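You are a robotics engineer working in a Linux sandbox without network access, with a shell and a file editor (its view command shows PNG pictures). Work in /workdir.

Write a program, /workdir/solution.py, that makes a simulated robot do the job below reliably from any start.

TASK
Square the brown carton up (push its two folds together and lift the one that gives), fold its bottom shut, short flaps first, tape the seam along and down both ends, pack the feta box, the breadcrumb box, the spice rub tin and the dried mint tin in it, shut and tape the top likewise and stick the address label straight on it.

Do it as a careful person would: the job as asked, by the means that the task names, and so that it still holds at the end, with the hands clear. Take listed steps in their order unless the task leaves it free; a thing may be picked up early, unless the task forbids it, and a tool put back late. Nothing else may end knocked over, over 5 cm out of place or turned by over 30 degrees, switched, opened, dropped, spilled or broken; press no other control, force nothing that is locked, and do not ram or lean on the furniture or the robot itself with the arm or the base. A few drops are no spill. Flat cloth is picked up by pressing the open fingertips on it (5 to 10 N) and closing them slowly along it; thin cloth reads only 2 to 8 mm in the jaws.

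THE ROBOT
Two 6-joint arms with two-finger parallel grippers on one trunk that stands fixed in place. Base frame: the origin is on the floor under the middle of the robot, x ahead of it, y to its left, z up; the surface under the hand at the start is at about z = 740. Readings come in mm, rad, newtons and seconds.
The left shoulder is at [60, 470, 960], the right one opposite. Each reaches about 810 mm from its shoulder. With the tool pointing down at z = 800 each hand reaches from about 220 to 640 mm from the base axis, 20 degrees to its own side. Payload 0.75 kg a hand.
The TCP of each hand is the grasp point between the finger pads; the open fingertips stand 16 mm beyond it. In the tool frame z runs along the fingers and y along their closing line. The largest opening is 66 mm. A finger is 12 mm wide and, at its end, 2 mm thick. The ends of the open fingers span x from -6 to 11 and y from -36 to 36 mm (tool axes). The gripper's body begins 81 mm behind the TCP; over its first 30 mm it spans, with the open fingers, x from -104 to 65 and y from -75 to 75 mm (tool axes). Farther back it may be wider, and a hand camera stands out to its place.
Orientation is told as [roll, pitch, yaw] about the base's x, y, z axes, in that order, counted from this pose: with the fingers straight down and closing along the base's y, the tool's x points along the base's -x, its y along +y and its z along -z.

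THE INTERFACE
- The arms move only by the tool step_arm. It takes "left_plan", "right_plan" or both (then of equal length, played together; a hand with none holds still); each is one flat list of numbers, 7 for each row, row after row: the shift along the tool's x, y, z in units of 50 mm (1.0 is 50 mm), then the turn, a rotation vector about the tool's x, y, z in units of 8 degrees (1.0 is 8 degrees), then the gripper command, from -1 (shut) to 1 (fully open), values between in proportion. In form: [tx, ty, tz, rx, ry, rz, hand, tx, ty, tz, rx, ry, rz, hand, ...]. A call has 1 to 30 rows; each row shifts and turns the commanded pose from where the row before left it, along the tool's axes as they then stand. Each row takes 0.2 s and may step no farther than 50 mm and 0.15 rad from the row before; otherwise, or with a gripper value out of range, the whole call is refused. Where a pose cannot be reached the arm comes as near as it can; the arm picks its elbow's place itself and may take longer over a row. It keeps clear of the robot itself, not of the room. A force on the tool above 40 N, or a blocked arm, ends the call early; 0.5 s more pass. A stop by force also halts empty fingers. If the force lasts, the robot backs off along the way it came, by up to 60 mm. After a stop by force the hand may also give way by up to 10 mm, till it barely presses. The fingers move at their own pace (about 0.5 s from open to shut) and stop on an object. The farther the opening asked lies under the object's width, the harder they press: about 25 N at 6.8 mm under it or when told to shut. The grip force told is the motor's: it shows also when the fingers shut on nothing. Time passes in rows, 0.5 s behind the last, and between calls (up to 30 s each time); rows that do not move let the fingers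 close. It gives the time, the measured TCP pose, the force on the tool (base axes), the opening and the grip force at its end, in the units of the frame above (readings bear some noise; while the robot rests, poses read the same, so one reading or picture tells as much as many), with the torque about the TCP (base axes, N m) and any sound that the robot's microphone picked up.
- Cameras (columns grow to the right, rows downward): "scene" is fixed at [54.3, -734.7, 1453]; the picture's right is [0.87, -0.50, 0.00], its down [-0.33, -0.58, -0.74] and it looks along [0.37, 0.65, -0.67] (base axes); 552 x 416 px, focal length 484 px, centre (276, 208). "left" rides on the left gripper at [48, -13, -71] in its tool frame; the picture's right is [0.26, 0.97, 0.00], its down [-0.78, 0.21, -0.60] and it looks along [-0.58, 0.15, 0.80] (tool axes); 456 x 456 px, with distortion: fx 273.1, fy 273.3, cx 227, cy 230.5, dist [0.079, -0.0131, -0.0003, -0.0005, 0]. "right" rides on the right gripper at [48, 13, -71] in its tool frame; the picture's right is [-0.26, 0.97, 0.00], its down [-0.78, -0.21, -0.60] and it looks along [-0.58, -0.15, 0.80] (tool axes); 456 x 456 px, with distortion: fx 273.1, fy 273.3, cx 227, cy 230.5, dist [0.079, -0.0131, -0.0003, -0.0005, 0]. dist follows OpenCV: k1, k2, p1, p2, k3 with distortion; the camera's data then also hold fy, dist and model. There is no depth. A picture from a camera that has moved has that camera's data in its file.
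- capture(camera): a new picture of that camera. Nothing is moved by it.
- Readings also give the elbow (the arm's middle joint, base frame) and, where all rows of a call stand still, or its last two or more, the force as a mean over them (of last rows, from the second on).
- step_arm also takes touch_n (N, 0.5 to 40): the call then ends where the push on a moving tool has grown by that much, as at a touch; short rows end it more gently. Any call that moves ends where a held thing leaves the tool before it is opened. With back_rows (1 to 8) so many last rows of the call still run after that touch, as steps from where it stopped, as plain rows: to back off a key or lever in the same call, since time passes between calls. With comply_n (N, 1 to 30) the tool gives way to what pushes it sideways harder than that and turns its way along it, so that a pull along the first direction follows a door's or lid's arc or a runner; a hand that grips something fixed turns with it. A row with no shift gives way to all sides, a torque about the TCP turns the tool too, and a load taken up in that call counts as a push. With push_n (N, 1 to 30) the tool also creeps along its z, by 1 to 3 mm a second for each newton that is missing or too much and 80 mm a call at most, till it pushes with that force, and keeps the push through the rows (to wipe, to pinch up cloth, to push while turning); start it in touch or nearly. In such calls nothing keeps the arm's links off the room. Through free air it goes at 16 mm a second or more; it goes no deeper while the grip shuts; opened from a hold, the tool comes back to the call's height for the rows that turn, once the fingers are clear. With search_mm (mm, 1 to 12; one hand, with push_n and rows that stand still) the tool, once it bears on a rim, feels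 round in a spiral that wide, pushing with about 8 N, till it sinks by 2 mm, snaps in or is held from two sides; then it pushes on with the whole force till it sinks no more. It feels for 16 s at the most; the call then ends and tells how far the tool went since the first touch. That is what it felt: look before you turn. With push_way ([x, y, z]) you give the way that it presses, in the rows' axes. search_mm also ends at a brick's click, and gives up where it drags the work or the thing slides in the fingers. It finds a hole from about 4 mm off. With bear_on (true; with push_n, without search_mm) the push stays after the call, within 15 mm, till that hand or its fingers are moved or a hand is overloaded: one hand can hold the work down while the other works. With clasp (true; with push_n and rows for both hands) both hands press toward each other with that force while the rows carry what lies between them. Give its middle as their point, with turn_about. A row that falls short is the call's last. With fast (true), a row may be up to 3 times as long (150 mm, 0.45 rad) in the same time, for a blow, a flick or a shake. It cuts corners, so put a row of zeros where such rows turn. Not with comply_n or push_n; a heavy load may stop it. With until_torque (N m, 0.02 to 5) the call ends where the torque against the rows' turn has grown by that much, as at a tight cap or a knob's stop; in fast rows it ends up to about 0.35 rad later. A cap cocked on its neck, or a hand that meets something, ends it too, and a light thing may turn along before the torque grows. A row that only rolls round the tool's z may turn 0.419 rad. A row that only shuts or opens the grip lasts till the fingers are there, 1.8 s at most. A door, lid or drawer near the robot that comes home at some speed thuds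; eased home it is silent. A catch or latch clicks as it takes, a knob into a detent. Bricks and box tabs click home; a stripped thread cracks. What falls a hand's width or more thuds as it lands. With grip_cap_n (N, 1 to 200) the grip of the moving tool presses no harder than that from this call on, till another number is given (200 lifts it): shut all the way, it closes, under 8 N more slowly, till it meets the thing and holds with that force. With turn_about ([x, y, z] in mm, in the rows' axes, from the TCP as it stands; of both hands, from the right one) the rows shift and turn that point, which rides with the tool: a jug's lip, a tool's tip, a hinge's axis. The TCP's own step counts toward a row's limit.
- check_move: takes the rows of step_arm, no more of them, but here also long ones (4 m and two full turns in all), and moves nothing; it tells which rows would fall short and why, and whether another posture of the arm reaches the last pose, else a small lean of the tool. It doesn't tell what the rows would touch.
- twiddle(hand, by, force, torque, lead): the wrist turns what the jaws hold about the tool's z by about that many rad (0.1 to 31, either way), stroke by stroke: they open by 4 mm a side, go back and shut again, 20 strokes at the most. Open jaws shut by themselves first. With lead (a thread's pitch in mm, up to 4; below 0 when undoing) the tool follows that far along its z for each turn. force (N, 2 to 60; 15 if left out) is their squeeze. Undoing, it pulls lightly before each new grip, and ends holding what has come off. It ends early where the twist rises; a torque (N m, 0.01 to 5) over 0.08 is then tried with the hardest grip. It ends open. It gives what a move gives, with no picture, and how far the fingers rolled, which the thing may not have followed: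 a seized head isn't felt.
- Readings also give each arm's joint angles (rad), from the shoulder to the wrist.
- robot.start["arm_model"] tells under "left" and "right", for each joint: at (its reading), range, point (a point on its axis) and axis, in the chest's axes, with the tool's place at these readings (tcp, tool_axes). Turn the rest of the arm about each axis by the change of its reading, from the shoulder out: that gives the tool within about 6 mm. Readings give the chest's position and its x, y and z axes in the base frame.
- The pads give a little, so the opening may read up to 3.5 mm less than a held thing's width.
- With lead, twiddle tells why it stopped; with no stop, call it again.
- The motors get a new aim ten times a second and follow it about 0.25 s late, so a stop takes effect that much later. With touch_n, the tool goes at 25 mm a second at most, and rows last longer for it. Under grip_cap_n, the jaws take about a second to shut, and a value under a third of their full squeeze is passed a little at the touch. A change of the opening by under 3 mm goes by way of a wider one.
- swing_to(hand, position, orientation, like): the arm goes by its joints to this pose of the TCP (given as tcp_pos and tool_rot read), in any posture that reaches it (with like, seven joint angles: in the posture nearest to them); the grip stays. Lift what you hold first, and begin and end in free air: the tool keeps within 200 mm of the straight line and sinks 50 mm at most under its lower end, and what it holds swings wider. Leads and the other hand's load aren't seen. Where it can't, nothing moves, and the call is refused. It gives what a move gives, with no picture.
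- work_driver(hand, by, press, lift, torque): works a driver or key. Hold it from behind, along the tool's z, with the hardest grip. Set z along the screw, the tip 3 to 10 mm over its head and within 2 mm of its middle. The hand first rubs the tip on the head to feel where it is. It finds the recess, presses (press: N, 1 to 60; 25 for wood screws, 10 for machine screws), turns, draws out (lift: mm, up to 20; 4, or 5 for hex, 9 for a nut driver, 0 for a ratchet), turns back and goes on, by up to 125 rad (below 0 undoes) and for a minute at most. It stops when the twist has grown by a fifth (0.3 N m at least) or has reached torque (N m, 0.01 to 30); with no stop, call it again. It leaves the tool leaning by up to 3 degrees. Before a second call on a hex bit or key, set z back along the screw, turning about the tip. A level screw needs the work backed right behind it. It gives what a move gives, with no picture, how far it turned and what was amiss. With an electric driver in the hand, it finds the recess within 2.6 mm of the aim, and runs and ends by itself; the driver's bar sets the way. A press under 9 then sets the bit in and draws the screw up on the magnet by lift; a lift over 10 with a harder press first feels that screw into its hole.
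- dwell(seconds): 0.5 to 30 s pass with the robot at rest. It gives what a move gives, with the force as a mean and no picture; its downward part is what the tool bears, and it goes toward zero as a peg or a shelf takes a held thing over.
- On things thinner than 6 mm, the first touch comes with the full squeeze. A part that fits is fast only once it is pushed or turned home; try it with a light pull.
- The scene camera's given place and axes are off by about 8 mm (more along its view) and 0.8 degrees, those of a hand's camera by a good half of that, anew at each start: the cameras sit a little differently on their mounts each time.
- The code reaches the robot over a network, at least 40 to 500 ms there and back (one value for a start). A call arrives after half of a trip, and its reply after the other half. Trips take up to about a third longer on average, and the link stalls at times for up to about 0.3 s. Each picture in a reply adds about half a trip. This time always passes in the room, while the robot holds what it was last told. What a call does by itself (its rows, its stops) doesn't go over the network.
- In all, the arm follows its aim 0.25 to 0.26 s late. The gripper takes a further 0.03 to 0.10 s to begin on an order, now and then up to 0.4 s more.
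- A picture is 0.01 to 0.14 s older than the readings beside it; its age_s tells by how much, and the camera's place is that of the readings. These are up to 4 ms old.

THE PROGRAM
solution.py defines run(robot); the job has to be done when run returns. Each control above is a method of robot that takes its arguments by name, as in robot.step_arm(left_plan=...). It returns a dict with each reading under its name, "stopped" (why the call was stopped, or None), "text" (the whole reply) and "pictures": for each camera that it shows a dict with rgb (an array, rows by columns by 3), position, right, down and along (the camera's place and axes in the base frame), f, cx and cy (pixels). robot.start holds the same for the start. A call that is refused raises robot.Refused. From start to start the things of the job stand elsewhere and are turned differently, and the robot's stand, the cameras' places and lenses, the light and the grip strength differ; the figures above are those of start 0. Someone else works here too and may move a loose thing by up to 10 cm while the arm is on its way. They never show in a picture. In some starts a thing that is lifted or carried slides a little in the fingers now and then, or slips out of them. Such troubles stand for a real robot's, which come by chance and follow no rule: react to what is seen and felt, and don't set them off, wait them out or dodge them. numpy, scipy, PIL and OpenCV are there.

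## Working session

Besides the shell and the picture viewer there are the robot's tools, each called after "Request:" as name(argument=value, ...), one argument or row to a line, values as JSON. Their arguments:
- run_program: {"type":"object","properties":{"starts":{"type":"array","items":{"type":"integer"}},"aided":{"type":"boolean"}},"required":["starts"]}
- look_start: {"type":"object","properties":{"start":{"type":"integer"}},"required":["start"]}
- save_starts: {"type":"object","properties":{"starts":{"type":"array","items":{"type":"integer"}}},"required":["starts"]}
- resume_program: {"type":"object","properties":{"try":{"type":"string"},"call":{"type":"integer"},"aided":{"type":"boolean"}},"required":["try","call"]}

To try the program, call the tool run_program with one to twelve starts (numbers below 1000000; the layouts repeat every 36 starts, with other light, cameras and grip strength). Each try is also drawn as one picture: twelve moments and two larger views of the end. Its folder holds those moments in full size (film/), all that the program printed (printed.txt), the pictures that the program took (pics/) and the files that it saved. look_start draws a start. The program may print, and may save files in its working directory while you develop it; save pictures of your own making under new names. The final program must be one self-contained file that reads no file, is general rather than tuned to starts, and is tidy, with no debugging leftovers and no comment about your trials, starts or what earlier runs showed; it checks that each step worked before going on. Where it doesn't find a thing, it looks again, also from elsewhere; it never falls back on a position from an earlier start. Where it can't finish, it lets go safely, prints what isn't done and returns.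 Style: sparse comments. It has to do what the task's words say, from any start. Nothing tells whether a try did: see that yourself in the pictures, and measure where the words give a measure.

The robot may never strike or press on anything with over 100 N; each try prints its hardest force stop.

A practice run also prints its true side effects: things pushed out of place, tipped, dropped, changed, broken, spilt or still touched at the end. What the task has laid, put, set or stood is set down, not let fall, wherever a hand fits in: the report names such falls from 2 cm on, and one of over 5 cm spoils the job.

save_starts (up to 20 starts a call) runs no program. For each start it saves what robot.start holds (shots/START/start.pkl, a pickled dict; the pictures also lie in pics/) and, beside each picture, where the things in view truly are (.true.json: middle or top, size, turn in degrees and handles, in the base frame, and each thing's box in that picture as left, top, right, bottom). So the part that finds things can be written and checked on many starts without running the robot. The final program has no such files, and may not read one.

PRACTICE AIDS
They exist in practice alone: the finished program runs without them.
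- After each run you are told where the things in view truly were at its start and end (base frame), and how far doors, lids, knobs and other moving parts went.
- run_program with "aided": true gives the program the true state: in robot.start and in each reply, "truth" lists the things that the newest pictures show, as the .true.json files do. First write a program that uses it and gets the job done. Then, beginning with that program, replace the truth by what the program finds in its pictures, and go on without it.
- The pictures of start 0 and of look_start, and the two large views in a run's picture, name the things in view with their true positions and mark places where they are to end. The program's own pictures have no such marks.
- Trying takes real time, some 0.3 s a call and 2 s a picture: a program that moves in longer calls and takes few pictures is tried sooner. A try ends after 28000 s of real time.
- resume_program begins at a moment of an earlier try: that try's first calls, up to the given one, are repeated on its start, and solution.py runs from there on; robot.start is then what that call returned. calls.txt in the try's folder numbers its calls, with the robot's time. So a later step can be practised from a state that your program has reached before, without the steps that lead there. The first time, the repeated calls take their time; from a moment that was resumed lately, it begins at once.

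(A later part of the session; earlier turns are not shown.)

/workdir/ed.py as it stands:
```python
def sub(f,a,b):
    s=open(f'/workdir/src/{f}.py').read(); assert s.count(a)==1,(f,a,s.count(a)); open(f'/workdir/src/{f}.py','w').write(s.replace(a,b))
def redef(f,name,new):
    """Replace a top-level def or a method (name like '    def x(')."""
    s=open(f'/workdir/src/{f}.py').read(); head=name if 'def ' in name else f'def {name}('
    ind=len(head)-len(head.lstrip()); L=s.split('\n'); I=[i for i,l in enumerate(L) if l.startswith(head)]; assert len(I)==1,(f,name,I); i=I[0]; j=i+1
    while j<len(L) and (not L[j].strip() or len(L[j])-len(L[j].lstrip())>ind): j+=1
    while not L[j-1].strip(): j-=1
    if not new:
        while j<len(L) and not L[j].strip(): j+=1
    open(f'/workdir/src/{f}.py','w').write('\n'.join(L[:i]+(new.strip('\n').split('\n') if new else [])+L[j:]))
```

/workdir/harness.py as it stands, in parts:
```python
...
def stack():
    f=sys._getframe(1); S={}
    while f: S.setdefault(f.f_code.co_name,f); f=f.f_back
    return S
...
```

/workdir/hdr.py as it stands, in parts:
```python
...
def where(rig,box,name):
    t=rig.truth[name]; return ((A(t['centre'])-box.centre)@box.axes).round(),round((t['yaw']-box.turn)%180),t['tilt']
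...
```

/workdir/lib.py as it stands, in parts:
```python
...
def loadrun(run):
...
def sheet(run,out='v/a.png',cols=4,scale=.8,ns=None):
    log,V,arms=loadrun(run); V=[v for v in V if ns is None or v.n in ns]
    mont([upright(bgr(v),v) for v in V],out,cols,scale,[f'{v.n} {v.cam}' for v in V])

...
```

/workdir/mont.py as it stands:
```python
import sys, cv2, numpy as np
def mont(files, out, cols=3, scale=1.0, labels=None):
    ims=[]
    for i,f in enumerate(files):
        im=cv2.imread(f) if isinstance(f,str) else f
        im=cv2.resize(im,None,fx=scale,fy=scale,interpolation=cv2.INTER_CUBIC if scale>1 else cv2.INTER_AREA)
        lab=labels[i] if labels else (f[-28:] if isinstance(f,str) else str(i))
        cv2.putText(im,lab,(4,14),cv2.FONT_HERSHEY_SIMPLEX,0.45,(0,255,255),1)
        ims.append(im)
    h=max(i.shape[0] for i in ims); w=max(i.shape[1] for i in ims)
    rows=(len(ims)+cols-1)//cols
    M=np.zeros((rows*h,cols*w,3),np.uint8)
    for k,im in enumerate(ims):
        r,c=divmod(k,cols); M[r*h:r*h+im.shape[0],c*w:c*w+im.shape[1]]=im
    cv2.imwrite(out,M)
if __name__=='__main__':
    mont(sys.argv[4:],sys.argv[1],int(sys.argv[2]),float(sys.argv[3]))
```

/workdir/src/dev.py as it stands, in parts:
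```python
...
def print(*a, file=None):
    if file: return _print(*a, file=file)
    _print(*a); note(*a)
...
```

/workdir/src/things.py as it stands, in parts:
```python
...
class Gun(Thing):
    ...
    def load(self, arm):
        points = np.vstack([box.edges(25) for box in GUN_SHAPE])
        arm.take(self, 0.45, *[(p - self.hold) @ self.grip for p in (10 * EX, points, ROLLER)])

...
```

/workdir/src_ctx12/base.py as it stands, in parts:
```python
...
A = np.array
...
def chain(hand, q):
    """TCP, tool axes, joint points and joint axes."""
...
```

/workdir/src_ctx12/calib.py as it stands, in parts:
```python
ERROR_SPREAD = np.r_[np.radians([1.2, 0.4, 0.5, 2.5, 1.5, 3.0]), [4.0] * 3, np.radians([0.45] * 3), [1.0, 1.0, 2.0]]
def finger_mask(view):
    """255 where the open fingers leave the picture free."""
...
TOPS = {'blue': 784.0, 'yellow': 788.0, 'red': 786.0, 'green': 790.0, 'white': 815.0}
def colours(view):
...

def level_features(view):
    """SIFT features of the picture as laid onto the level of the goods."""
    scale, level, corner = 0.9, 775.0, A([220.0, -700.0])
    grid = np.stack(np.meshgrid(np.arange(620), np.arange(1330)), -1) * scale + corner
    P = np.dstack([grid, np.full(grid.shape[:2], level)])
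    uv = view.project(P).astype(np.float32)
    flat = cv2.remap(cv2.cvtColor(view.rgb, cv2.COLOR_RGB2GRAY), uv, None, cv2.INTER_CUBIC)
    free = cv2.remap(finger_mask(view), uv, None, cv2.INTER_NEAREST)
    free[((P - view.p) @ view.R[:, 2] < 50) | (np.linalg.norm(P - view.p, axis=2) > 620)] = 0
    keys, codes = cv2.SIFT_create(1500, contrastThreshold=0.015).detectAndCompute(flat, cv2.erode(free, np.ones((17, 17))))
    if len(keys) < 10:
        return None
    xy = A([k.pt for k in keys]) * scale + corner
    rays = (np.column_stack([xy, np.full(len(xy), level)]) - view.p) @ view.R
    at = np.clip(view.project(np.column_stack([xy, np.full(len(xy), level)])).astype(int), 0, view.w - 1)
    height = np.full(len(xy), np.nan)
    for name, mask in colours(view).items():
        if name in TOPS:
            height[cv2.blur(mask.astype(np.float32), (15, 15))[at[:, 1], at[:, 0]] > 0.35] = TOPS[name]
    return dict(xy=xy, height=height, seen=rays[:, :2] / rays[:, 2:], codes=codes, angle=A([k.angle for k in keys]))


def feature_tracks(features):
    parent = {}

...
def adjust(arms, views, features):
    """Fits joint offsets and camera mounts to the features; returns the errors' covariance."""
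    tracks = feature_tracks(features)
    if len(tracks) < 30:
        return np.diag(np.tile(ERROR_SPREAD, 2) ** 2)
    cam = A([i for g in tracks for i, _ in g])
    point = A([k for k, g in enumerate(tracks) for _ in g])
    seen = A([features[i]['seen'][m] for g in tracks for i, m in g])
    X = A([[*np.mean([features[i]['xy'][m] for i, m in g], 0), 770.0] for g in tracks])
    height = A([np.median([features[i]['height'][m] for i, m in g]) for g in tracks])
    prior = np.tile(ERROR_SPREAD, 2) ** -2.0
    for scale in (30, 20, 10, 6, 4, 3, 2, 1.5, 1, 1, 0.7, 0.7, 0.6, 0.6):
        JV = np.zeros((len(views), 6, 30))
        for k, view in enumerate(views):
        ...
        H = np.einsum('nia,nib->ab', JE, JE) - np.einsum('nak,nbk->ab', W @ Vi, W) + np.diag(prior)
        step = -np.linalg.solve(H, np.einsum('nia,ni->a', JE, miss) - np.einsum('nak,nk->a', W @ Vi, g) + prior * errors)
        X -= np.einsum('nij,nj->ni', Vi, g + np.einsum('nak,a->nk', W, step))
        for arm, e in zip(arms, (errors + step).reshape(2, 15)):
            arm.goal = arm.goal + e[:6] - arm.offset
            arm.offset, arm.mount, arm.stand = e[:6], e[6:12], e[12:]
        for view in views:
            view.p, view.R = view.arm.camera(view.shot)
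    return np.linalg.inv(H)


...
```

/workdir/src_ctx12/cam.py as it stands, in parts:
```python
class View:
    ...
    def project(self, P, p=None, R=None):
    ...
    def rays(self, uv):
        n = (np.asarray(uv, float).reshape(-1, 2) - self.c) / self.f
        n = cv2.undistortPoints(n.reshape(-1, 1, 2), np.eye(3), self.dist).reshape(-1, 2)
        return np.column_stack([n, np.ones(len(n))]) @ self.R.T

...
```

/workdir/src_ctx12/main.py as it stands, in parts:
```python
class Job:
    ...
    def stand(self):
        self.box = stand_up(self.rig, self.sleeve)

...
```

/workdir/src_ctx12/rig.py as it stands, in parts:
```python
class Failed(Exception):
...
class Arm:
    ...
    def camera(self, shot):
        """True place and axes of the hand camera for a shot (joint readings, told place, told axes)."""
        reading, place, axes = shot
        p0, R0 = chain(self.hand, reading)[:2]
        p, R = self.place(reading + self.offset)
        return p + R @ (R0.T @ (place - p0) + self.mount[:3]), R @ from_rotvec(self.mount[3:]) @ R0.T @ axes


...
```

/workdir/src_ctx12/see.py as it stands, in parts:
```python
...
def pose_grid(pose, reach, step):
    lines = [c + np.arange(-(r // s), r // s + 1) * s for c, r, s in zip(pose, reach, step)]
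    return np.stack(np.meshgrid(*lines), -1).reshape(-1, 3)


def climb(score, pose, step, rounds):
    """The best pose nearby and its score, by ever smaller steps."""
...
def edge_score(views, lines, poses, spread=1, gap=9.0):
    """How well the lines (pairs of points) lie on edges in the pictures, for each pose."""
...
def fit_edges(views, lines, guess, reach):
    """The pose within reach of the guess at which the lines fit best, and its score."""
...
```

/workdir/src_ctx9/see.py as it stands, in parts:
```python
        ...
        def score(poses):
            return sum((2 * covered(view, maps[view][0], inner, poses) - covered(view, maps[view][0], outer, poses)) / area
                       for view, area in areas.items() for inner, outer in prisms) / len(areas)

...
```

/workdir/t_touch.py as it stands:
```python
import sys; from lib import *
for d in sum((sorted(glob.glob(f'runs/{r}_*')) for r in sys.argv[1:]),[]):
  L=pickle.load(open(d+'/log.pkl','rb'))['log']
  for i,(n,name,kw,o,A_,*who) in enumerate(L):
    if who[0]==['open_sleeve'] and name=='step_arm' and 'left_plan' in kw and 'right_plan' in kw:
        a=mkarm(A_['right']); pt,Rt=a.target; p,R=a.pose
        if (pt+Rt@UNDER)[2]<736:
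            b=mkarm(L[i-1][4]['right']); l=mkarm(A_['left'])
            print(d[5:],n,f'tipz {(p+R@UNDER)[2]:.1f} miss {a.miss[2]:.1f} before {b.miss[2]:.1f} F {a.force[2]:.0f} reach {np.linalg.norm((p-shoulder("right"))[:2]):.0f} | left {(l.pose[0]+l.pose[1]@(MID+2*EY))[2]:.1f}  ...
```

```bash
cd /workdir; ls -la runs/067_* | head -80; free -m; tail -3 runs/067_start89/calls.txt; cat runs/067_start89/printed.txt; cat runs/067_start89/notes.txt
```

```text
runs/067_start72:
total 70480
drwxr-xr-x   4 agent agent     4096 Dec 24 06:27 .
drwxr-xr-x 116 agent agent     4096 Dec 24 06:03 ..
-rw-r--r--   1 agent agent     8891 Jan  1  1970 calls.txt
-rw-r--r--   1 agent agent    12371 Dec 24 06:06 ck_1.pkl
-rw-r--r--   1 agent agent    12508 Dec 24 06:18 ck_2.pkl
-rw-r--r--   1 agent agent    14596 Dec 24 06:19 ck_3.pkl
-rw-r--r--   1 agent agent    15824 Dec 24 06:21 ck_4.pkl
-rw-r--r--   1 agent agent    14597 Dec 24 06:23 ck_5.pkl
-rw-r--r--   1 agent agent    14620 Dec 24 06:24 ck_6.pkl
drwxr-xr-x   2 agent agent     4096 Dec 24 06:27 film
-rw-r--r--   1 agent agent  1356794 Jan  1  1970 film.png
-rw-r--r--   1 agent agent 70549866 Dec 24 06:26 log.pkl
-rw-r--r--   1 agent agent     4770 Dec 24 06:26 notes.txt
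drwxr-xr-x   2 agent agent    12288 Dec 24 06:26 pics
-rw-r--r--   1 agent agent      588 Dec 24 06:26 printed.txt
-rw-r--r--   1 agent agent   109271 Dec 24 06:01 solution.py

runs/067_start73:
total 128
drwxr-xr-x   4 agent agent   4096 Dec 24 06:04 .
drwxr-xr-x 116 agent agent   4096 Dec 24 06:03 ..
drwxr-xr-x   2 agent agent   4096 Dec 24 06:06 .link
-rw-r--r--   1 agent agent    389 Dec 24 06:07 notes.txt
drwxr-xr-x   2 agent agent   4096 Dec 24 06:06 pics
-rw-r--r--   1 agent agent      0 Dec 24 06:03 printed.txt
-rw-r--r--   1 agent agent 109271 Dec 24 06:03 solution.py

runs/067_start76:
total 128
drwxr-xr-x   4 agent agent   4096 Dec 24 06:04 .
drwxr-xr-x 116 agent agent   4096 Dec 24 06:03 ..
drwxr-xr-x   2 agent agent   4096 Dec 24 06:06 .link
-rw-r--r--   1 agent agent    394 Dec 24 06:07 notes.txt
drwxr-xr-x   2 agent agent   4096 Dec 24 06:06 pics
-rw-r--r--   1 agent agent      0 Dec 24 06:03 printed.txt
-rw-r--r--   1 agent agent 109271 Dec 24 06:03 solution.py

runs/067_start77:
total 128
drwxr-xr-x   4 agent agent   4096 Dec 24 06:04 .
drwxr-xr-x 116 agent agent   4096 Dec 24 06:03 ..
drwxr-xr-x   2 agent agent   4096 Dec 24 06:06 .link
-rw-r--r--   1 agent agent    385 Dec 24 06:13 notes.txt
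drwxr-xr-x   2 agent agent   4096 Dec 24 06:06 pics
-rw-r--r--   1 agent agent      0 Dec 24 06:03 printed.txt
-rw-r--r--   1 agent agent 109271 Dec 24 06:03 solution.py

runs/067_start78:
total 59856
drwxr-xr-x   4 agent agent     4096 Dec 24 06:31 .
drwxr-xr-x 116 agent agent     4096 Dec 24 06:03 ..
-rw-r--r--   1 agent agent    11700 Jan  1  1970 calls.txt
-rw-r--r--   1 agent agent    11842 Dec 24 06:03 ck_1.pkl
-rw-r--r--   1 agent agent    17021 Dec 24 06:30 ck_10.pkl
-rw-r--r--   1 agent agent    12981 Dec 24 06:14 ck_2.pkl
-rw-r--r--   1 agent agent    15158 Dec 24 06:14 ck_3.pkl
-rw-r--r--   1 agent agent    16406 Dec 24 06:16 ck_4.pkl
-rw-r--r--   1 agent agent    14720 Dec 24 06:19 ck_5.pkl
-rw-r--r--   1 agent agent    15143 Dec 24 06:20 ck_6.pkl
-rw-r--r--   1 agent agent    16639 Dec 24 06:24 ck_7.pkl
-rw-r--r--   1 agent agent    16627 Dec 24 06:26 ck_8.pkl
-rw-r--r--   1 agent agent    16669 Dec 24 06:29 ck_9.pkl
drwxr-xr-x   2 agent agent     4096 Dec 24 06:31 film
-rw-r--r--   1 agent agent  1389823 Jan  1  1970 film.png
-rw-r--r--   1 agent agent 59564021 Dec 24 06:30 log.pkl
-rw-r--r--   1 agent agent     3965 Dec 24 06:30 notes.txt
drwxr-xr-x   2 agent agent    12288 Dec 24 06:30 pics
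-rw-r--r--   1 agent agent       13 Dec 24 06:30 printed.txt
-rw-r--r--   1 agent agent   109271 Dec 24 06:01 solution.py

runs/067_start80:
total 128
drwxr-xr-x   4 agent agent   4096 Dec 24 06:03 .
drwxr-xr-x 116 agent agent   4096 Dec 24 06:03 ..
drwxr-xr-x   2 agent agent   4096 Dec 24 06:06 .link
-rw-r--r--   1 agent agent    387 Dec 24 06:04 notes.txt
drwxr-xr-x   2 agent agent   4096 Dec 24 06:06 pics
-rw-r--r--   1 agent agent      0 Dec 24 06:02 printed.txt
               total        used        free      shared  buff/cache   available
Mem:            3984         348        3511          13         352        3636
Swap:              0           0           0
30 59.4 s capture
31 61.9 s step_arm
32 62.3 s capture
32 see feta box 15 0.90 [462. 257. -77.] mv=199 err=3,2,0.8
32 see breadcrumb box 15 0.84 [367. 236. -78.] mv=172 err=1,2,0.4
32 see spice rub tin 15 0.77 [485. 150.   0.] mv=87 err=2,2,-0.0
32 see dried mint tin 15 0.86 [392. 130.   0.] mv=9 err=2,2,-0.0
32 see address label 15 0.92 [644.  89.   6.] mv=59 err=2,2,0.6
32 see tape gun 15 0.86 [ 467. -525.  -11.] mv=42 err=4,2,-0.2
```

```bash
cd /workdir; dmesg 2>/dev/null | tail -5; cat /sys/fs/cgroup/memory.max /sys/fs/cgroup/memory.events /sys/fs/cgroup/memory.peak 2>/dev/null; df -h /workdir | tail -1; ps aux --sort=-rss | head -5; for s in 73 77 80 81 84 85 92; do echo $s; tail -n 2 runs/067_start$s/notes.txt; done; cat src/see.py src/cam.py
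```

```text
/dev/vda        252G  5.3G   76G   7% /
USER       PID %CPU %MEM    VSZ   RSS TTY      STAT START   TIME COMMAND
root         1  0.3  0.3  67500 14816 ?        S<Ll Dec23   2:33 /process_api --firecracker-init --addr 0.0.0.0:2024 --max-ws-buffer-size 32768 --block-local-connections --log-vsock-port 5002 --control-vsock-port 5001 --listen-vsock-port 2024 --tcp-readiness-only --auth-required
agent    17922  0.0  0.1   7112  4220 ?        R    06:32   0:00 ps aux --sort=-rss
agent      445  0.0  0.0   6224  3684 ?        Ss   Dec23   0:01 bash /dev/fd/3
73
32 see address label 15 0.84 [594. 119.  18.] mv=55 err=-3,1,0.6
32 see tape gun 15 0.93 [ 416. -513.   15.] mv=69 err=-3,0,0.8
77
32 see address label 15 0.81 [584. 166.  22.] mv=105 err=4,3,0.8
32 see tape gun 15 0.83 [ 448. -485.  -22.] mv=93 err=7,1,-0.7
80
32 see address label 15 0.78 [570.  52.  29.] mv=60 err=-0,-1,-0.8
32 see tape gun 15 0.85 [ 454. -560.  -16.] mv=48 err=-3,-0,0.4
81
32 see address label 15 0.85 [590.  15.  -7.] mv=70 err=3,2,0.2
32 see tape gun 15 0.91 [ 483. -602.    8.] mv=84 err=7,2,0.4
84
32 see address label 15 0.85 [581. 148. -19.] mv=85 err=2,-1,-0.8
32 see tape gun 15 0.87 [ 477. -483.  -23.] mv=103 err=1,1,-0.1
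85
32 see address label 15 0.90 [638.  99.  -1.] mv=52 err=1,1,-0.1
32 see tape gun 15 0.78 [ 462. -566.    2.] mv=33 err=2,1,0.0
92
32 see address label 15 0.87 [583.  96.   3.] mv=20 err=-5,6,1.0
32 see tape gun 15 0.82 [ 425. -501.  -21.] mv=84 err=1,3,0.6
def point_camera(rig, arm, target, distance, options, slant=0.24):
    """Gets the target into the picture, clear of the fingers, from the first good (lean, heading, roll)."""
    sight = camera_frame(arm.hand)[0] + unit([-slant, -0.25 * slant * SIDE[arm.hand], 0.96]) * distance
    poses = {(k, h, roll): lean(k, heading(h), roll) for k, h, roll in options}
    ways = {option: [Stop(target - R @ sight, R, 1.0)] * 2 for option, R in poses.items()}
    rig.travel(arm, rig.choose(arm, ways, (), enough=12)[1], 1.0, speed=42, rest=1)


def placed_at(points, poses):
    """The points, turned and shifted by each of the poses (x, y, degrees)."""
    poses = np.asarray(poses, float)
    poses = poses.reshape(poses.shape[:-1] + (1,) * (points.ndim - 1) + (3,))
    c, s = np.cos(np.radians(poses[..., 2])), np.sin(np.radians(poses[..., 2]))
    x, y, z = np.moveaxis(points, -1, 0)
    return np.stack(np.broadcast_arrays(poses[..., 0] + c * x - s * y, poses[..., 1] + s * x + c * y, z), -1)


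def pose_grid(pose, reach, step):
    lines = [c + np.arange(-(r // s), r // s + 1) * s for c, r, s in zip(pose, reach, step)]
    return np.stack(np.meshgrid(*lines), -1).reshape(-1, 3)


def climb(score, pose, step, rounds):
    """The best pose nearby and its score, by ever smaller steps."""
    step = A(step, float)
    for _ in range(rounds):
        for _ in range(12):
            poses = np.vstack([pose, pose_grid(pose, step, step + (step == 0))])
            scores = score(poses)
            pose = poses[scores.argmax()]
            if scores.argmax() == 0:
                break
        step /= 2
    return pose, scores.max()


@functools.lru_cache(16)
def edge_maps(view, spread):
    """How much more than its surroundings each pixel looks like an edge, for eight directions."""
    light = np.log(cv2.GaussianBlur(view.rgb.astype(np.float32), (0, 0), 0.9) + 12)
    gx, gy = cv2.Sobel(light, -1, 1, 0) / 8, cv2.Sobel(light, -1, 0, 1) / 8
    steps = [np.linalg.norm(gy * math.cos(a) - gx * math.sin(a), axis=2) for a in np.arange(8) * math.pi / 8]
    free = cv2.erode(finger_mask(view), np.ones((9 + spread,) * 2), borderValue=0) > 0
    maps = []
    for across, along in zip(steps, steps[4:] + steps[:4]):
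        edge = np.maximum(across - 0.7 * along, 0)
        edge = cv2.dilate(edge / (edge + 0.035), np.ones((spread, spread)))
        maps.append((edge - cv2.blur(edge, (25 + 2 * spread,) * 2)) * free)
    return A(maps)


def edge_score(views, lines, poses, spread=1, gap=9.0):
    """How well the lines (pairs of points) lie on edges in the pictures, for each pose."""
    pieces = [np.linspace(a, b, 2 + int(np.linalg.norm(b - a) / gap)) for a, b in lines]
    first = np.concatenate([np.arange(len(p)) < len(p) - 1 for p in pieces]).nonzero()[0]
    P, total, seen = placed_at(np.vstack(pieces), poses), 0.0, 0.0
    for view in views:
        uv = view.project(P)
        (du, dv), (u, v) = np.moveaxis(uv[:, first + 1] - uv[:, first], -1, 0), np.moveaxis(uv[:, first + 1] + uv[:, first], -1, 0) / 2
        way = np.round(np.arctan2(dv, du) * 8 / math.pi) % 8
        found = map_coordinates(edge_maps(view, spread), [way, v, u], order=int(spread == 1))
        total, seen = total + found.sum(1), seen + (found != 0).sum(1)
    return total / np.maximum(seen, len(first) * min(0.8 * len(views), 1 + 0.3 * len(views)))


def fit_edges(views, lines, guess, reach):
    """The pose within reach of the guess at which the lines fit best, and its score."""
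    size = max(4, round(max(reach[:2]) / 16))
    poses = pose_grid(guess, reach, (size, size, size / 2))
    coarse = np.concatenate([edge_score(views, lines, part, size | 1, 22) for part in np.array_split(poses, 1 + len(poses) // 3000)])
    best, fits = guess, []
    for _ in range(7):
        coarse[(np.abs(poses - best) <= A([2, 2, 1]) * size * bool(fits)).all(1)] = -1
        best = climb(lambda p: edge_score(views, lines, p, 3), best, (3, 3, 1.5), 1)[0]
        fits.append(climb(lambda p: edge_score(views, lines, p), best, (1.5, 1.5, 0.8), 3))
        best = poses[coarse.argmax()]
    return max(fits, key=lambda fit: fit[1] - 0.03 * math.dist(fit[0][:2], guess[:2]) / max(150, *reach[:2]))


def sleeve_lines(angle):
    """The edges that show while the lying carton's walls stand at the angle."""
    rise = 160 * A([math.cos(math.radians(angle)), 0, math.sin(math.radians(angle))])
    left, foot = A([-196, 0, TABLE + 6]), A([36, 0, TABLE + 6])
    top, right = left + rise + 2 * EZ, foot + rise + EZ
    rims = [(left, top), (top, right)] + [(foot, right)] * (angle > 20)
    lines = [[a + unit(b - a) * 4 + 130.5 * k * EY, b - unit(b - a) * 4 + 130.5 * k * EY] for a, b in rims for k in (-1, 1)]
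    lines += [[p - 48 * EY, p + 48 * EY] for p in [left, right] + [top] * (angle > 20) + [foot - 5 * EZ] * (angle > 60)]
    slots = [left + 3 * EX, right - 3 * EX, top + 4 * EX, top - unit(rise) * 2]
    return A(lines + [[p + 55 * k * EY, p + 126 * k * EY] for p in slots for k in (-1, 1)])


def flap_lines(level, long, sign, angle):
    half, hinge, z = (112, 81, level + 4) if long else (76, 116, level)
    root, tip = [A([sign * (hinge - r * math.sin(math.radians(angle))), 0, z + r * math.cos(math.radians(angle))]) for r in (12, 80)]
    lines = A([[tip - half * EY, tip + half * EY]] + [[root + k * half * EY, tip + k * half * EY] for k in (-1, 1)])
    return lines[..., [1, 0, 2]] if long else lines


def carton_lines(z, short, long):
    """The edges of the standing carton that show from above: its rim at level z, its flaps at these angles."""
    lines = [[(118 * i, 83 * j, z - 90), (118 * i, 83 * j, z - 4)] for i in (-1, 1) for j in (-1, 1)]
    for sign, a, b in zip((-1, 1), short, long):
        lines += list(flap_lines(z, False, sign, a)) if a < 75 else [[(117 * sign, -80, z + 5), (117 * sign, 80, z + 5)]]
        lines += list(flap_lines(z, True, sign, b)) if b < 75 else []
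        lines += [] if -20 < b < 30 else [[(-114, 82.5 * sign, z + 6), (114, 82.5 * sign, z + 6)]]
    return A(lines)


@functools.lru_cache(64)
def tint(view, colour):
    """1 where the picture has the colour, -1 where it hasn't, 0 behind the fingers or in glare."""
    rgb = cv2.blur(view.rgb, (3, 3))
    hue, sat, val = cv2.split(cv2.cvtColor(rgb, cv2.COLOR_RGB2HSV).astype(int))
    chroma = np.ptp(rgb, axis=2)
    wood = np.median(np.r_[hue[(hue > 12) & (hue < 20) & (sat > 70) & (val > 100)], [16] * 3000])
    mask = {'blue': (hue > 98) & (hue < 125) & (chroma > 16) & ((sat > 45) | (val > 130)),
            'yellow': (hue > wood + 2) & (hue < 33) & (chroma > 55) & (sat > 90),
            'red': ((hue < 8) | (hue > 170)) & (chroma > 35) & (sat > 70),
            'green': (hue > 33) & (hue < 88) & (chroma > 14),
            'white': (val > 150) & (sat < 72)}[colour].astype(np.uint8)
    mask = cv2.morphologyEx(cv2.morphologyEx(mask, cv2.MORPH_OPEN, np.ones((3, 3))), cv2.MORPH_CLOSE, np.ones((7, 7)))
    for patch in cv2.findContours(mask, cv2.RETR_EXTERNAL, cv2.CHAIN_APPROX_SIMPLE)[0]:
        hull = cv2.convexHull(patch)
        if colour != 'white' and cv2.contourArea(patch) > 0.6 * cv2.contourArea(hull):
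            cv2.fillConvexPoly(mask, hull, 1)
    known = (cv2.erode(finger_mask(view), np.ones((5, 5))) > 0) & ((val < 240) | (sat > 90))
    return np.where(mask > 0, 1.0, -1.0 * known)


def patches(views, colour, level, near, reach):
    """Places on the level where patches of the colour lie, the largest first."""
    found = []
    for view in views:
        _, _, stats, middles = cv2.connectedComponentsWithStats((tint(view, colour) > 0).astype(np.uint8))
        for pixels, middle in zip(stats[1:, 4], middles[1:]):
            P = view.on_level(middle, level)[0]
            area = pixels * (np.linalg.norm(P - view.p) / view.f[0]) ** 2
            if 500 < area < 16000 and (np.abs(P[:2] - near[:2]) < reach).all():
                found.append((-area, *P[:2]))
    places = []
    for _, x, y in sorted(found):
        if all(math.hypot(x - a, y - b) > 22 for a, b in places):
            places.append((x, y))
    return places[:8]


def covered(view, sums, solid, poses):
    """The sum over the solid's outline of the map whose running row sums are given."""
    uv = view.project(placed_at(solid, poses))
    ring = uv[:, cv2.convexHull(uv[0].astype(np.float32), returnPoints=False)[:, 0]]
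    step, n = np.roll(ring, -1, 1) - ring, 240 // ring.shape[1]
    u, v = np.moveaxis(ring[:, :, None] + step[:, :, None] * (np.arange(n)[:, None] + 0.5) / n, -1, 0)
    return (map_coordinates(sums, [v + 1, u + 0.5], order=1, mode='nearest').mean(2) * step[..., 1]).sum(1)


def prism(x, y, z, round_off=False):
    """Points round a block or an upright cylinder, and round a wider one."""
    a = np.radians(np.arange(0, 360, 20))
    ring = np.column_stack([np.cos(a), np.sin(a)]) if round_off else A([(1, 1), (1, -1), (-1, -1), (-1, 1)])
    middle, half = np.mean([x, y], 1), np.ptp([x, y], axis=1) / 2
    return [A([(*p, level) for p in middle + ring * (half + more) for level in z]) for more in (0, 9)]


def fit_colour(views, colour, prisms, guesses, turn=12.0):
    """The pose at which the prisms best cover the colour and nothing else; and how well, up to 1."""
    maps = {view: [np.pad(m, 1).cumsum(1) for m in (tint(view, colour), np.abs(tint(view, colour)))] for view in views}

    def scorer(pose):
        terms = []
        for inner, outer in prisms:
            areas, outline = {}, placed_at(outer, pose)
            for view in views:
                if ((outline - view.p) @ view.R[:, 2]).min() > 25:
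                    area = cv2.contourArea(cv2.convexHull(view.project(outline).astype(np.float32)))
                    known = covered(view, maps[view][1], outer, [pose])[0]
                    if known > 0.28 * area:
                        areas[view] = 0.3 * area + 0.7 * known
            terms += [(view, inner, outer, area * len(areas) * len(prisms)) for view, area in areas.items()]
        return lambda poses: sum(((2 * covered(view, maps[view][0], inner, poses) - covered(view, maps[view][0], outer, poses)) / share
                                  for view, inner, outer, share in terms), np.zeros(len(poses)))

    rough = [climb(scorer(guess), guess, (8, 8, turn), 2)[0] for guess in map(A, guesses)]
    if not rough:
        return None, 0.0
    best = max(rough, key=lambda pose: scorer(pose)([pose])[0])
    return climb(scorer(best), best, (2, 2, turn / 4), 4)
class View:
    """A picture with its camera; R holds the picture's right, down and along as columns."""

    def __init__(self, pic):
        self.rgb = np.ascontiguousarray(pic['rgb'])
        self.p = A(pic['position'], float)
        u, _, vt = np.linalg.svd(np.column_stack([pic['right'], pic['down'], pic['along']]))
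        self.R = u @ vt
        self.f = A([pic['f'], pic.get('fy', pic['f'])], float)
        self.c = A([pic['cx'], pic['cy']], float)
        self.dist = A(pic.get('dist', np.zeros(5)), float)
        self.h, self.w = self.rgb.shape[:2]

    def project(self, P, p=None, R=None):
        X = (np.asarray(P, float) - (self.p if p is None else p)) @ (self.R if R is None else R)
        z = np.maximum(X[..., 2], 1.0)
        x, y = X[..., 0] / z, X[..., 1] / z
        k1, k2, p1, p2, _ = self.dist
        r2 = np.minimum(x * x + y * y, 3.0)
        k = 1 + k1 * r2 + k2 * r2 * r2
        return np.stack([x * k + 2 * p1 * x * y + p2 * (r2 + 2 * x * x),
                         y * k + p1 * (r2 + 2 * y * y) + 2 * p2 * x * y], -1) * self.f + self.c

    def rays(self, uv):
        n = (np.asarray(uv, float).reshape(-1, 2) - self.c) / self.f
        n = cv2.undistortPoints(n.reshape(-1, 1, 2), np.eye(3), self.dist).reshape(-1, 2)
        return np.column_stack([n, np.ones(len(n))]) @ self.R.T

    def on_level(self, uv, z):
        d = self.rays(uv)
        return self.p + d * ((z - self.p[2]) / np.minimum(d[:, 2], -1e-3))[:, None]

    def sample(self, image, P):
        """The image's values where the points lie; 0 outside the picture."""
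        P = np.asarray(P, float)
        uv = self.project(P.reshape(-1, 3))
        uv[(P.reshape(-1, 3) - self.p) @ self.R[:, 2] < 15] = -9
        values = [map_coordinates(layer, uv.T[::-1], order=1) for layer in np.atleast_3d(image).transpose(2, 0, 1)]
        return np.stack(values, -1).reshape(P.shape[:-1] + image.shape[2:])
```

```bash
cd /workdir; cat > t_cal.py <<'E'
import sys; from lib import *
import resource
out={}
for run in sys.argv[2:]:
    log,V,arms=loadrun(run); V=V[:12]; ref={h:(a.offset.copy(),a.stand.copy()) for h,a in arms.items()}
    for a in arms.values(): a.offset,a.mount,a.stand=np.zeros(6),np.zeros(6),np.zeros(3)
    for v in V: v.p,v.R=v.arm.camera(v.shot)
    t=time.process_time(); F=[level_features(v) for v in V]; adjust([arms['left'],arms['right']],V,F)
    s=''
    for h,q in (('left',[64,56,55,1,34,88]),('right',[40,20,100,0,60,30])):
        q=np.radians(q); s+=str((chain(h,q+arms[h].offset)[0]+arms[h].stand-chain(h,q+ref[h][0])[0]-ref[h][1]).round(1))
    print(run,s,sum(len(f['xy']) for f in F if f),f'{time.process_time()-t:.1f}s')
E
python3 t_cal.py x 067_start78 067_start91 066_start10 066_start14; cat > /tmp/e4.py <<'E'
from ed import *
redef('calib','level_features','''def level_features(view):
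    """SIFT features of the picture as laid onto the level of the goods."""
    scale, level, corner = 0.9, 775.0, A([220.0, -700.0])
    grey, mask, masks, features = cv2.cvtColor(view.rgb, cv2.COLOR_RGB2GRAY), finger_mask(view), colours(view), []
    for first in range(0, 1330, 448):
        rows = np.arange(first - 64, first + 512)
        P = np.dstack([np.stack(np.meshgrid(np.arange(620), rows), -1) * scale + corner, np.full((len(rows), 620), level)])
        uv = view.project(P).astype(np.float32)
        free = cv2.remap(mask, uv, None, cv2.INTER_NEAREST)
        free[((P - view.p) @ view.R[:, 2] < 50) | (np.linalg.norm(P - view.p, axis=2) > 620)] = 0
        free = cv2.erode(free, np.ones((17, 17)))
        free[:64] = free[-64:] = 0
        keys, codes = cv2.SIFT_create(contrastThreshold=0.015).detectAndCompute(cv2.remap(grey, uv, None, cv2.INTER_CUBIC), free)
        features += [(-k.response, k.pt[0], k.pt[1] + rows[0], k.angle, *codes[i]) for i, k in enumerate(keys)]
    if len(features) < 10:
        return None
    features = A(sorted(features)[:1500], np.float32)
    P = np.column_stack([features[:, 1:3] * scale + corner, np.full(len(features), level)])
    rays, (u, v) = (P - view.p) @ view.R, np.clip(view.project(P).astype(int), 0, view.w - 1).T
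    height = np.full(len(P), np.nan)
    for name, mask in masks.items():
        height[cv2.blur(mask.astype(np.float32), (15, 15))[v, u] > 0.35] = TOPS[name]
    return dict(xy=P[:, :2], height=height, seen=rays[:, :2] / rays[:, 2:], codes=features[:, 4:].copy(), angle=features[:, 3])
''')
sub('calib','''    """Fits joint offsets and camera mounts to the features; returns the errors' covariance."""
    tracks = feature_tracks(features)
    if len(tracks) < 30:
        return np.diag(np.tile(ERROR_SPREAD, 2) ** 2)
''','''    """Fits joint offsets and camera mounts to the features."""
    tracks = feature_tracks(features)
    if len(tracks) < 30:
        raise Failed('the pictures of the table do not match up')
''')
sub('calib','''    return np.linalg.inv(H)
''','')
redef('see','fit_edges','''def fit_edges(views, lines, guess, reach):
    """The pose within reach of the guess at which the lines fit best, and its score."""
    size = max(4, round(max(reach[:2]) / 16))
    poses, seeds = pose_grid(guess, reach, (size, size, size / 2)), [guess]
    coarse = np.concatenate([edge_score(views, lines, part, size | 1, 22) for part in np.array_split(poses, 1 + len(poses) // 1000)])
    coarse[(poses == guess).all(1)] = -1
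    for _ in range(6):
        seeds.append(poses[coarse.argmax()])
        coarse[(np.abs(poses - seeds[-1]) <= A([2, 2, 1]) * size).all(1)] = -1
    seeds = [climb(lambda p: edge_score(views, lines, p, 3), seed, (3, 3, 1.5), 1)[0] for seed in seeds]
    fits = [climb(lambda p: edge_score(views, lines, p), seed, (1.5, 1.5, 0.8), 3) for seed in seeds]
    return max(fits, key=lambda fit: fit[1] - 0.03 * math.dist(fit[0][:2], guess[:2]) / max(150, *reach[:2]))
''')
sub('see','''        maps.append((edge - cv2.blur(edge, (25 + 2 * spread,) * 2)) * free)
''','''        maps.append((np.floor(63 * (edge - cv2.blur(edge, (25 + 2 * spread,) * 2))).astype(np.int8) * 2 + 1) * free)
''')
sub('see','''@functools.lru_cache(16)
def edge_maps(view, spread):
    """How much more than its surroundings each pixel looks like an edge, for eight directions."""''','''@functools.lru_cache(24)
def edge_maps(view, spread):
    """How much more than its surroundings each pixel looks like an edge (up to 126), for eight directions."""''')
sub('see',"map_coordinates(edge_maps(view, spread), [way, v, u], order=int(spread == 1))","map_coordinates(edge_maps(view, spread), [way, v, u], float, order=int(spread == 1)) / 126")
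sub('see',"return np.where(mask > 0, 1.0, -1.0 * known)","return np.where(mask > 0, 1, -1 * known).astype(np.int8)")
sub('see',"[np.pad(m, 1).cumsum(1) for m in","[np.pad(m, 1).cumsum(1, np.float32) for m in")
sub('see',"map_coordinates(sums, [v + 1, u + 0.5], order=1, mode='nearest')","map_coordinates(sums, [v + 1, u + 0.5], float, order=1, mode='nearest')")
E
python3 /tmp/e4.py;  python3 t_cal.py x 067_start78 067_start91 066_start10 066_start14; python3 t_mem.py 067_start78 34
```

```text
067_start78 [-0.  0.  0.][ 0.  0. -0.] 10850 4.5s
067_start91 [-0. -0.  0.][-0. -0. -0.] 12839 4.4s
066_start10 [0. 0. 0.][ 0. -0. -0.] 11503 4.2s
066_start14 [ 0.  0. -0.][ 0.  0. -0.] 11271 4.0s
067_start78 [-0.2 -0.  -0.1][-0.1  0.  -0.1] 11064 5.0s
067_start91 [ 0.1 -0.  -0.1][-0.   0.1  0. ] 13403 5.5s
066_start10 [-0.  -0.   0.1][-0.  -0.  -0.1] 11732 5.2s
066_start14 [0.1 0.  0. ][0. 0. 0.] 11503 5.1s
before (37, 36)
imported (102, 102)
   adjust 1.2 (173, 221)  
7 5.2s (173, 221)
   fit_colour 0.8 (174, 221) [ 672. -349.   12.] 0.571
   fit_colour 1.1 (175, 221) [336. 238.  -1.] 0.843
   fit_colour 2.1 (175, 221) [585.  87.   4.] 0.871
   fit_colour 1.0 (175, 221) [ 426. -556.   -9.] 0.874
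   fit_edges 7.1 (209, 221) [ 443. -269.  -61.] 0.234
1 14.7s (209, 221)
```

```bash
cd /workdir; sed -n 7,62p runs/067_start72/notes.txt | cut -c1-130; python3 t_touch.py 067 2>&1 | head -4; python3 - <<'E'
from lib import *
log,V,arms=loadrun('067_start72'); print([(v.n,v.cam,v.who) for v in V if v.n>270][:30])
E
```

```text
32 see carton 15 0.23 [ 404. -276. -118.] mv=118 err=1,-2,-0.1 0.0 2
D0@33/57s
35 see tape gun 1 0.95 [ 462. -577.  -24.] mv=0 err=-0,2,0.8
39 see tape gun 1 0.93 [ 461. -577.  -24.] mv=1 err=-1,2,1.0
55 see tape gun 1 0.92 [ 430. -730.   -5.] mv=1 err=-0,2,0.2
69 see carton 2 0.27 [ 389. -284. -100.] mv=0 err=-1,4,0.5 6 2
72 MISS carton 1 0.15 [ 389. -284. -100.] mv=0 err=-1,4,0.5 6 2
72 back_off
75 see carton 1 0.30 [ 387. -291. -100.] mv=7 err=-3,-3,0.5 6 2
Trouble: the carton did not show from close by
75 back_off
79 see carton 2 0.26 [ 391. -285. -100.] mv=0 err=1,3,-0.1 6 2
82 MISS carton 1 0.12 [ 391. -285. -100.] mv=0 err=1,3,-0.1 6 2
109 see carton 2 0.18 [ 395. -306.  -98.] mv=0 err=7,1,-0.7 0 2
112 MISS carton 1 0.16 [ 395. -306.  -98.] mv=0 err=7,1,-0.7 0 2
137 see carton 2 0.18 [ 382. -321.  -93.] mv=0 err=-6,-15,4.0 6 2
140 see carton 1 0.18 [ 469. -211.  -93.] mv=141 err=82,95,4.0 6 2
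Trouble: the carton has been moved
140 back_off
146 see carton 2 0.25 [ 382. -324.  -93.] mv=0 err=2,2,-0.1 0 2
149 see carton 1 0.19 [ 386. -318.  -92.] mv=9 err=5,8,0.5 0 2
Trouble: the fold did not give
161 back_off
168 see carton 2 0.23 [ 378. -339.  -89.] mv=0 err=2,2,-0.5 0 2
171 see carton 1 0.19 [ 383. -332.  -89.] mv=9 err=6,9,0.0 0 2
200 see carton 3 0.23 [ 394. -341.  -74.] mv=0 err=-2,6,-0.7 90 92
D1@201/531s
217 see carton 2 0.34 [ 393. -215.  -52.] mv=0 err=1,2,0.5 [0.0, 0.0] [0.0, 0.0] 0 0 0 0
D2@218/574s
254 see carton 2 0.37 [ 391. -215.  -52.] mv=0 err=-1,2,0.5 [90.0, 90.0] [0.0, -3.0] 0 0 87 87
268 see carton 2 0.33 [ 390. -215.  -49.] mv=0 err=0,4,-0.0 [90.0, 90.0] [51.0, 51.0] 52 52 88 88
D3@269/703s
276 see tape gun 1 0.95 [ 430. -730.   -5.] mv=1 err=0,2,0.2
281 see tape gun 1 0.90 [ 430. -730.   -5.] mv=1 err=-0,2,0.4
305 SOUND ['draw_tape'] snap
318 see tape gun 1 0.91 [ 432. -728.   -5.] mv=3 err=-1,2,0.1
323 see carton 2 0.34 [ 390. -215.  -49.] mv=0 err=0,4,0.1 [90.0, 90.0] [90.0, 90.0] 90 90 90 90
D4@328/860s
345 see carton 2 0.37 [ 397. -212.  -53.] mv=0 err=1,3,-0.0 [0.0, -3.0] [0.0, 0.0] 1 0 0 0
359 see carton 2 0.35 [ 391. -213.  -54.] mv=2 err=-0,3,0.5 [0.0, -3.0] [-54.0, -57.0] -54 -58 0 0
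D5@360/943s
363 see breadcrumb box 1 0.83 [333.  50.   3.] mv=1 err=-2,1,1.0
368 see breadcrumb box 1 0.69 [340.  89.  -1.] mv=42 err=-5,5,-2.8
Trouble: the breadcrumb box has been moved
368 back_off
372 see breadcrumb box 1 0.69 [347.  83.  -0.] mv=10 err=2,-1,-2.4
376 see carton 2 0.36 [ 391. -212.  -54.] mv=0 err=-0,4,0.5 [0.0, -3.0] [-54.0, -60.0] -54 -58 0 0
Trouble: the breadcrumb box is out of reach
376 back_off
379 see breadcrumb box 1 0.85 [346.  81.   4.] mv=5 err=1,-3,2.1
383 see carton 2 0.35 [ 391. -212.  -54.] mv=0 err=-0,4,0.4 [0.0, -3.0] [-54.0, -60.0] -54 -58 0 0
Trouble: the breadcrumb box is out of reach
383 back_off
386 see breadcrumb box 1 0.83 [346.  81.   4.] mv=1 err=1,-3,1.8
390 see carton 2 0.35 [ 391. -213.  -54.] mv=0 err=-0,3,0.5 [0.0, -3.0] [-54.0, -60.0] -54 -58 0 0
Trouble: the breadcrumb box is out of reach
067_start72 176 tipz 740.8 miss 4.9 before -0.8 F 16 reach 334 | left 740.5 F 16
Traceback (most recent call last):
  File "/workdir/t_touch.py", line 3, in <module>
    L=pickle.load(open(d+'/log.pkl','rb'))['log']
[(276, 'right', ['confirm']), (281, 'right', ['confirm']), (290, 'left', ['aim_gun']), (318, 'right', ['bring_gun']), (322, 'left', ['inspect']), (323, 'right', ['inspect']), (325, 'left', ['view_ends']), (327, 'right', ['view_ends']), (328, 'scene', ['scene']), (344, 'left', ['inspect']), (345, 'right', ['inspect']), (358, 'left', ['inspect']), (359, 'right', ['inspect']), (360, 'scene', ['scene']), (363, 'right', ['confirm']), (368, 'right', ['confirm']), (369, 'scene', ['scene']), (372, 'left', ['locate']), (375, 'left', ['inspect']), (376, 'right', ['inspect']), (377, 'scene', ['scene']), (379, 'left', ['locate']), (382, 'left', ['inspect']), (383, 'right', ['inspect']), (384, 'scene', ['scene']), (386, 'left', ['locate']),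 (389, 'left', ['inspect']), (390, 'right', ['inspect']), (391, 'scene', ['scene']), (393, 'left', ['locate'])]
```

View /workdir/runs/067_start78/film.png

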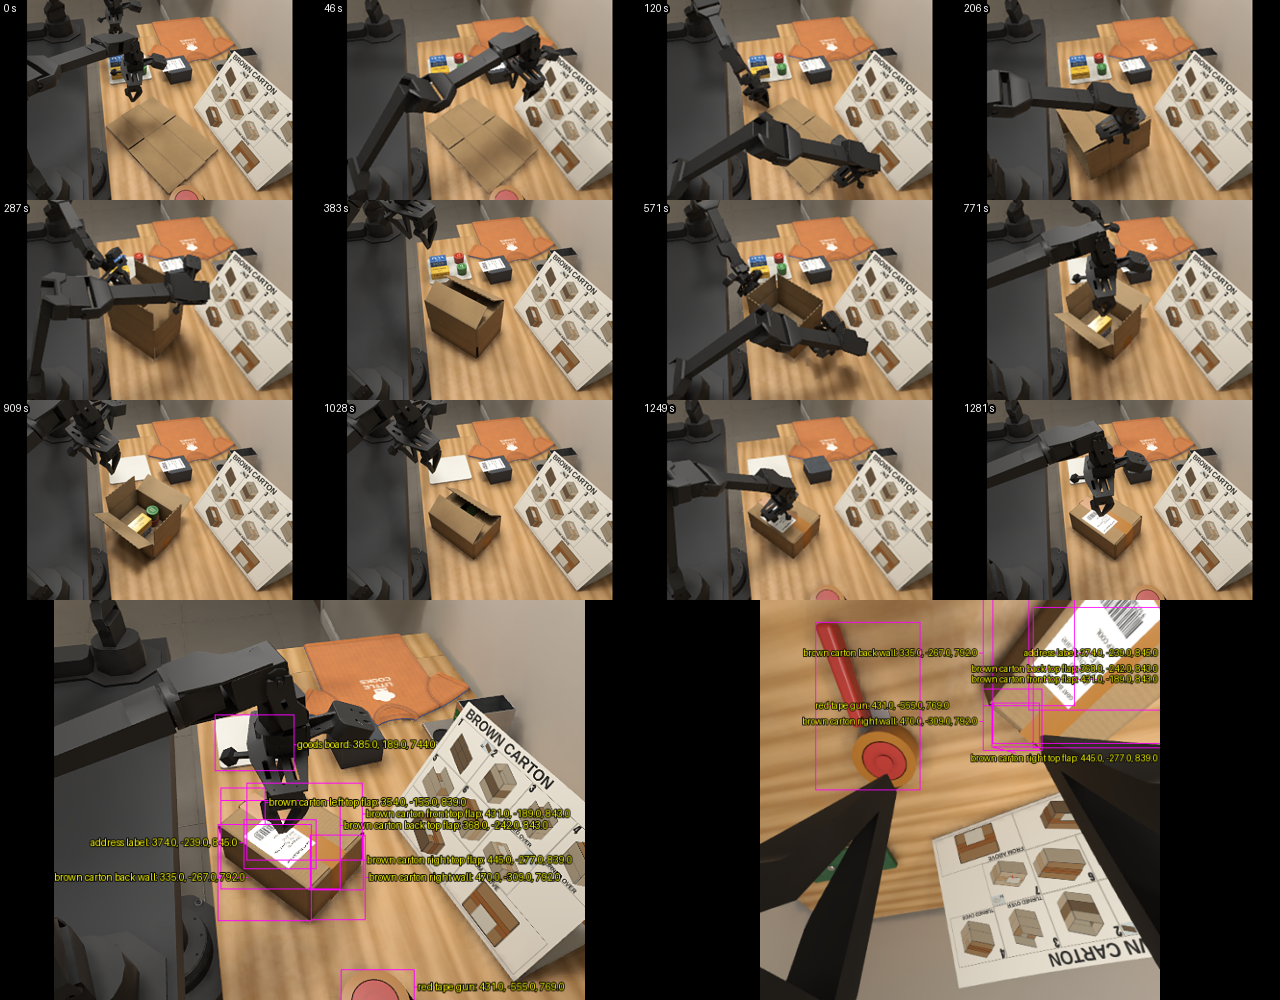

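```bash
cd /workdir; python3 - <<'E'
from lib import *
sheet('067_start72',ns=[363,368,372,379],cols=4,scale=.7)
E
cat > t_moves.py <<'E'
import re,glob
for f in sorted(glob.glob('runs/0[56]*/log.pkl')):
    import pickle,numpy as np
    try: L=pickle.load(open(f,'rb'))['log']
    except Exception: continue
    last={}; held=set()
    for n,name,kw,o,A_,*who in L:
        for t in o.get('truth') or []:
            if any(k in t['name'] for k in ('feta','bread','tin','gun','board','feeder')):
                c=np.array(t['centre']); 
                if t['name'] in last and t['name'] not in held and np.linalg.norm(c-last[t['name']][0])>8 and not any(a['load'] for a in A_.values()) and who and who[0] and who[0][0] in ('confirm','locate','scene','inspect'):
                    if not last[t['name']][2]: print(f[5:-8],n,who[0],t['name'],last[t['name']][0].round(),'->',c.round(),round(last[t['name']][1]),round(t['yaw']))
                last[t['name']]=[c,t['yaw'],False]
        if any(a['load'] for a in A_.values()):
            for k in last: last[k][2]=True
E
python3 t_moves.py 2>&1 | tail -30
```

```text
(no output)
```

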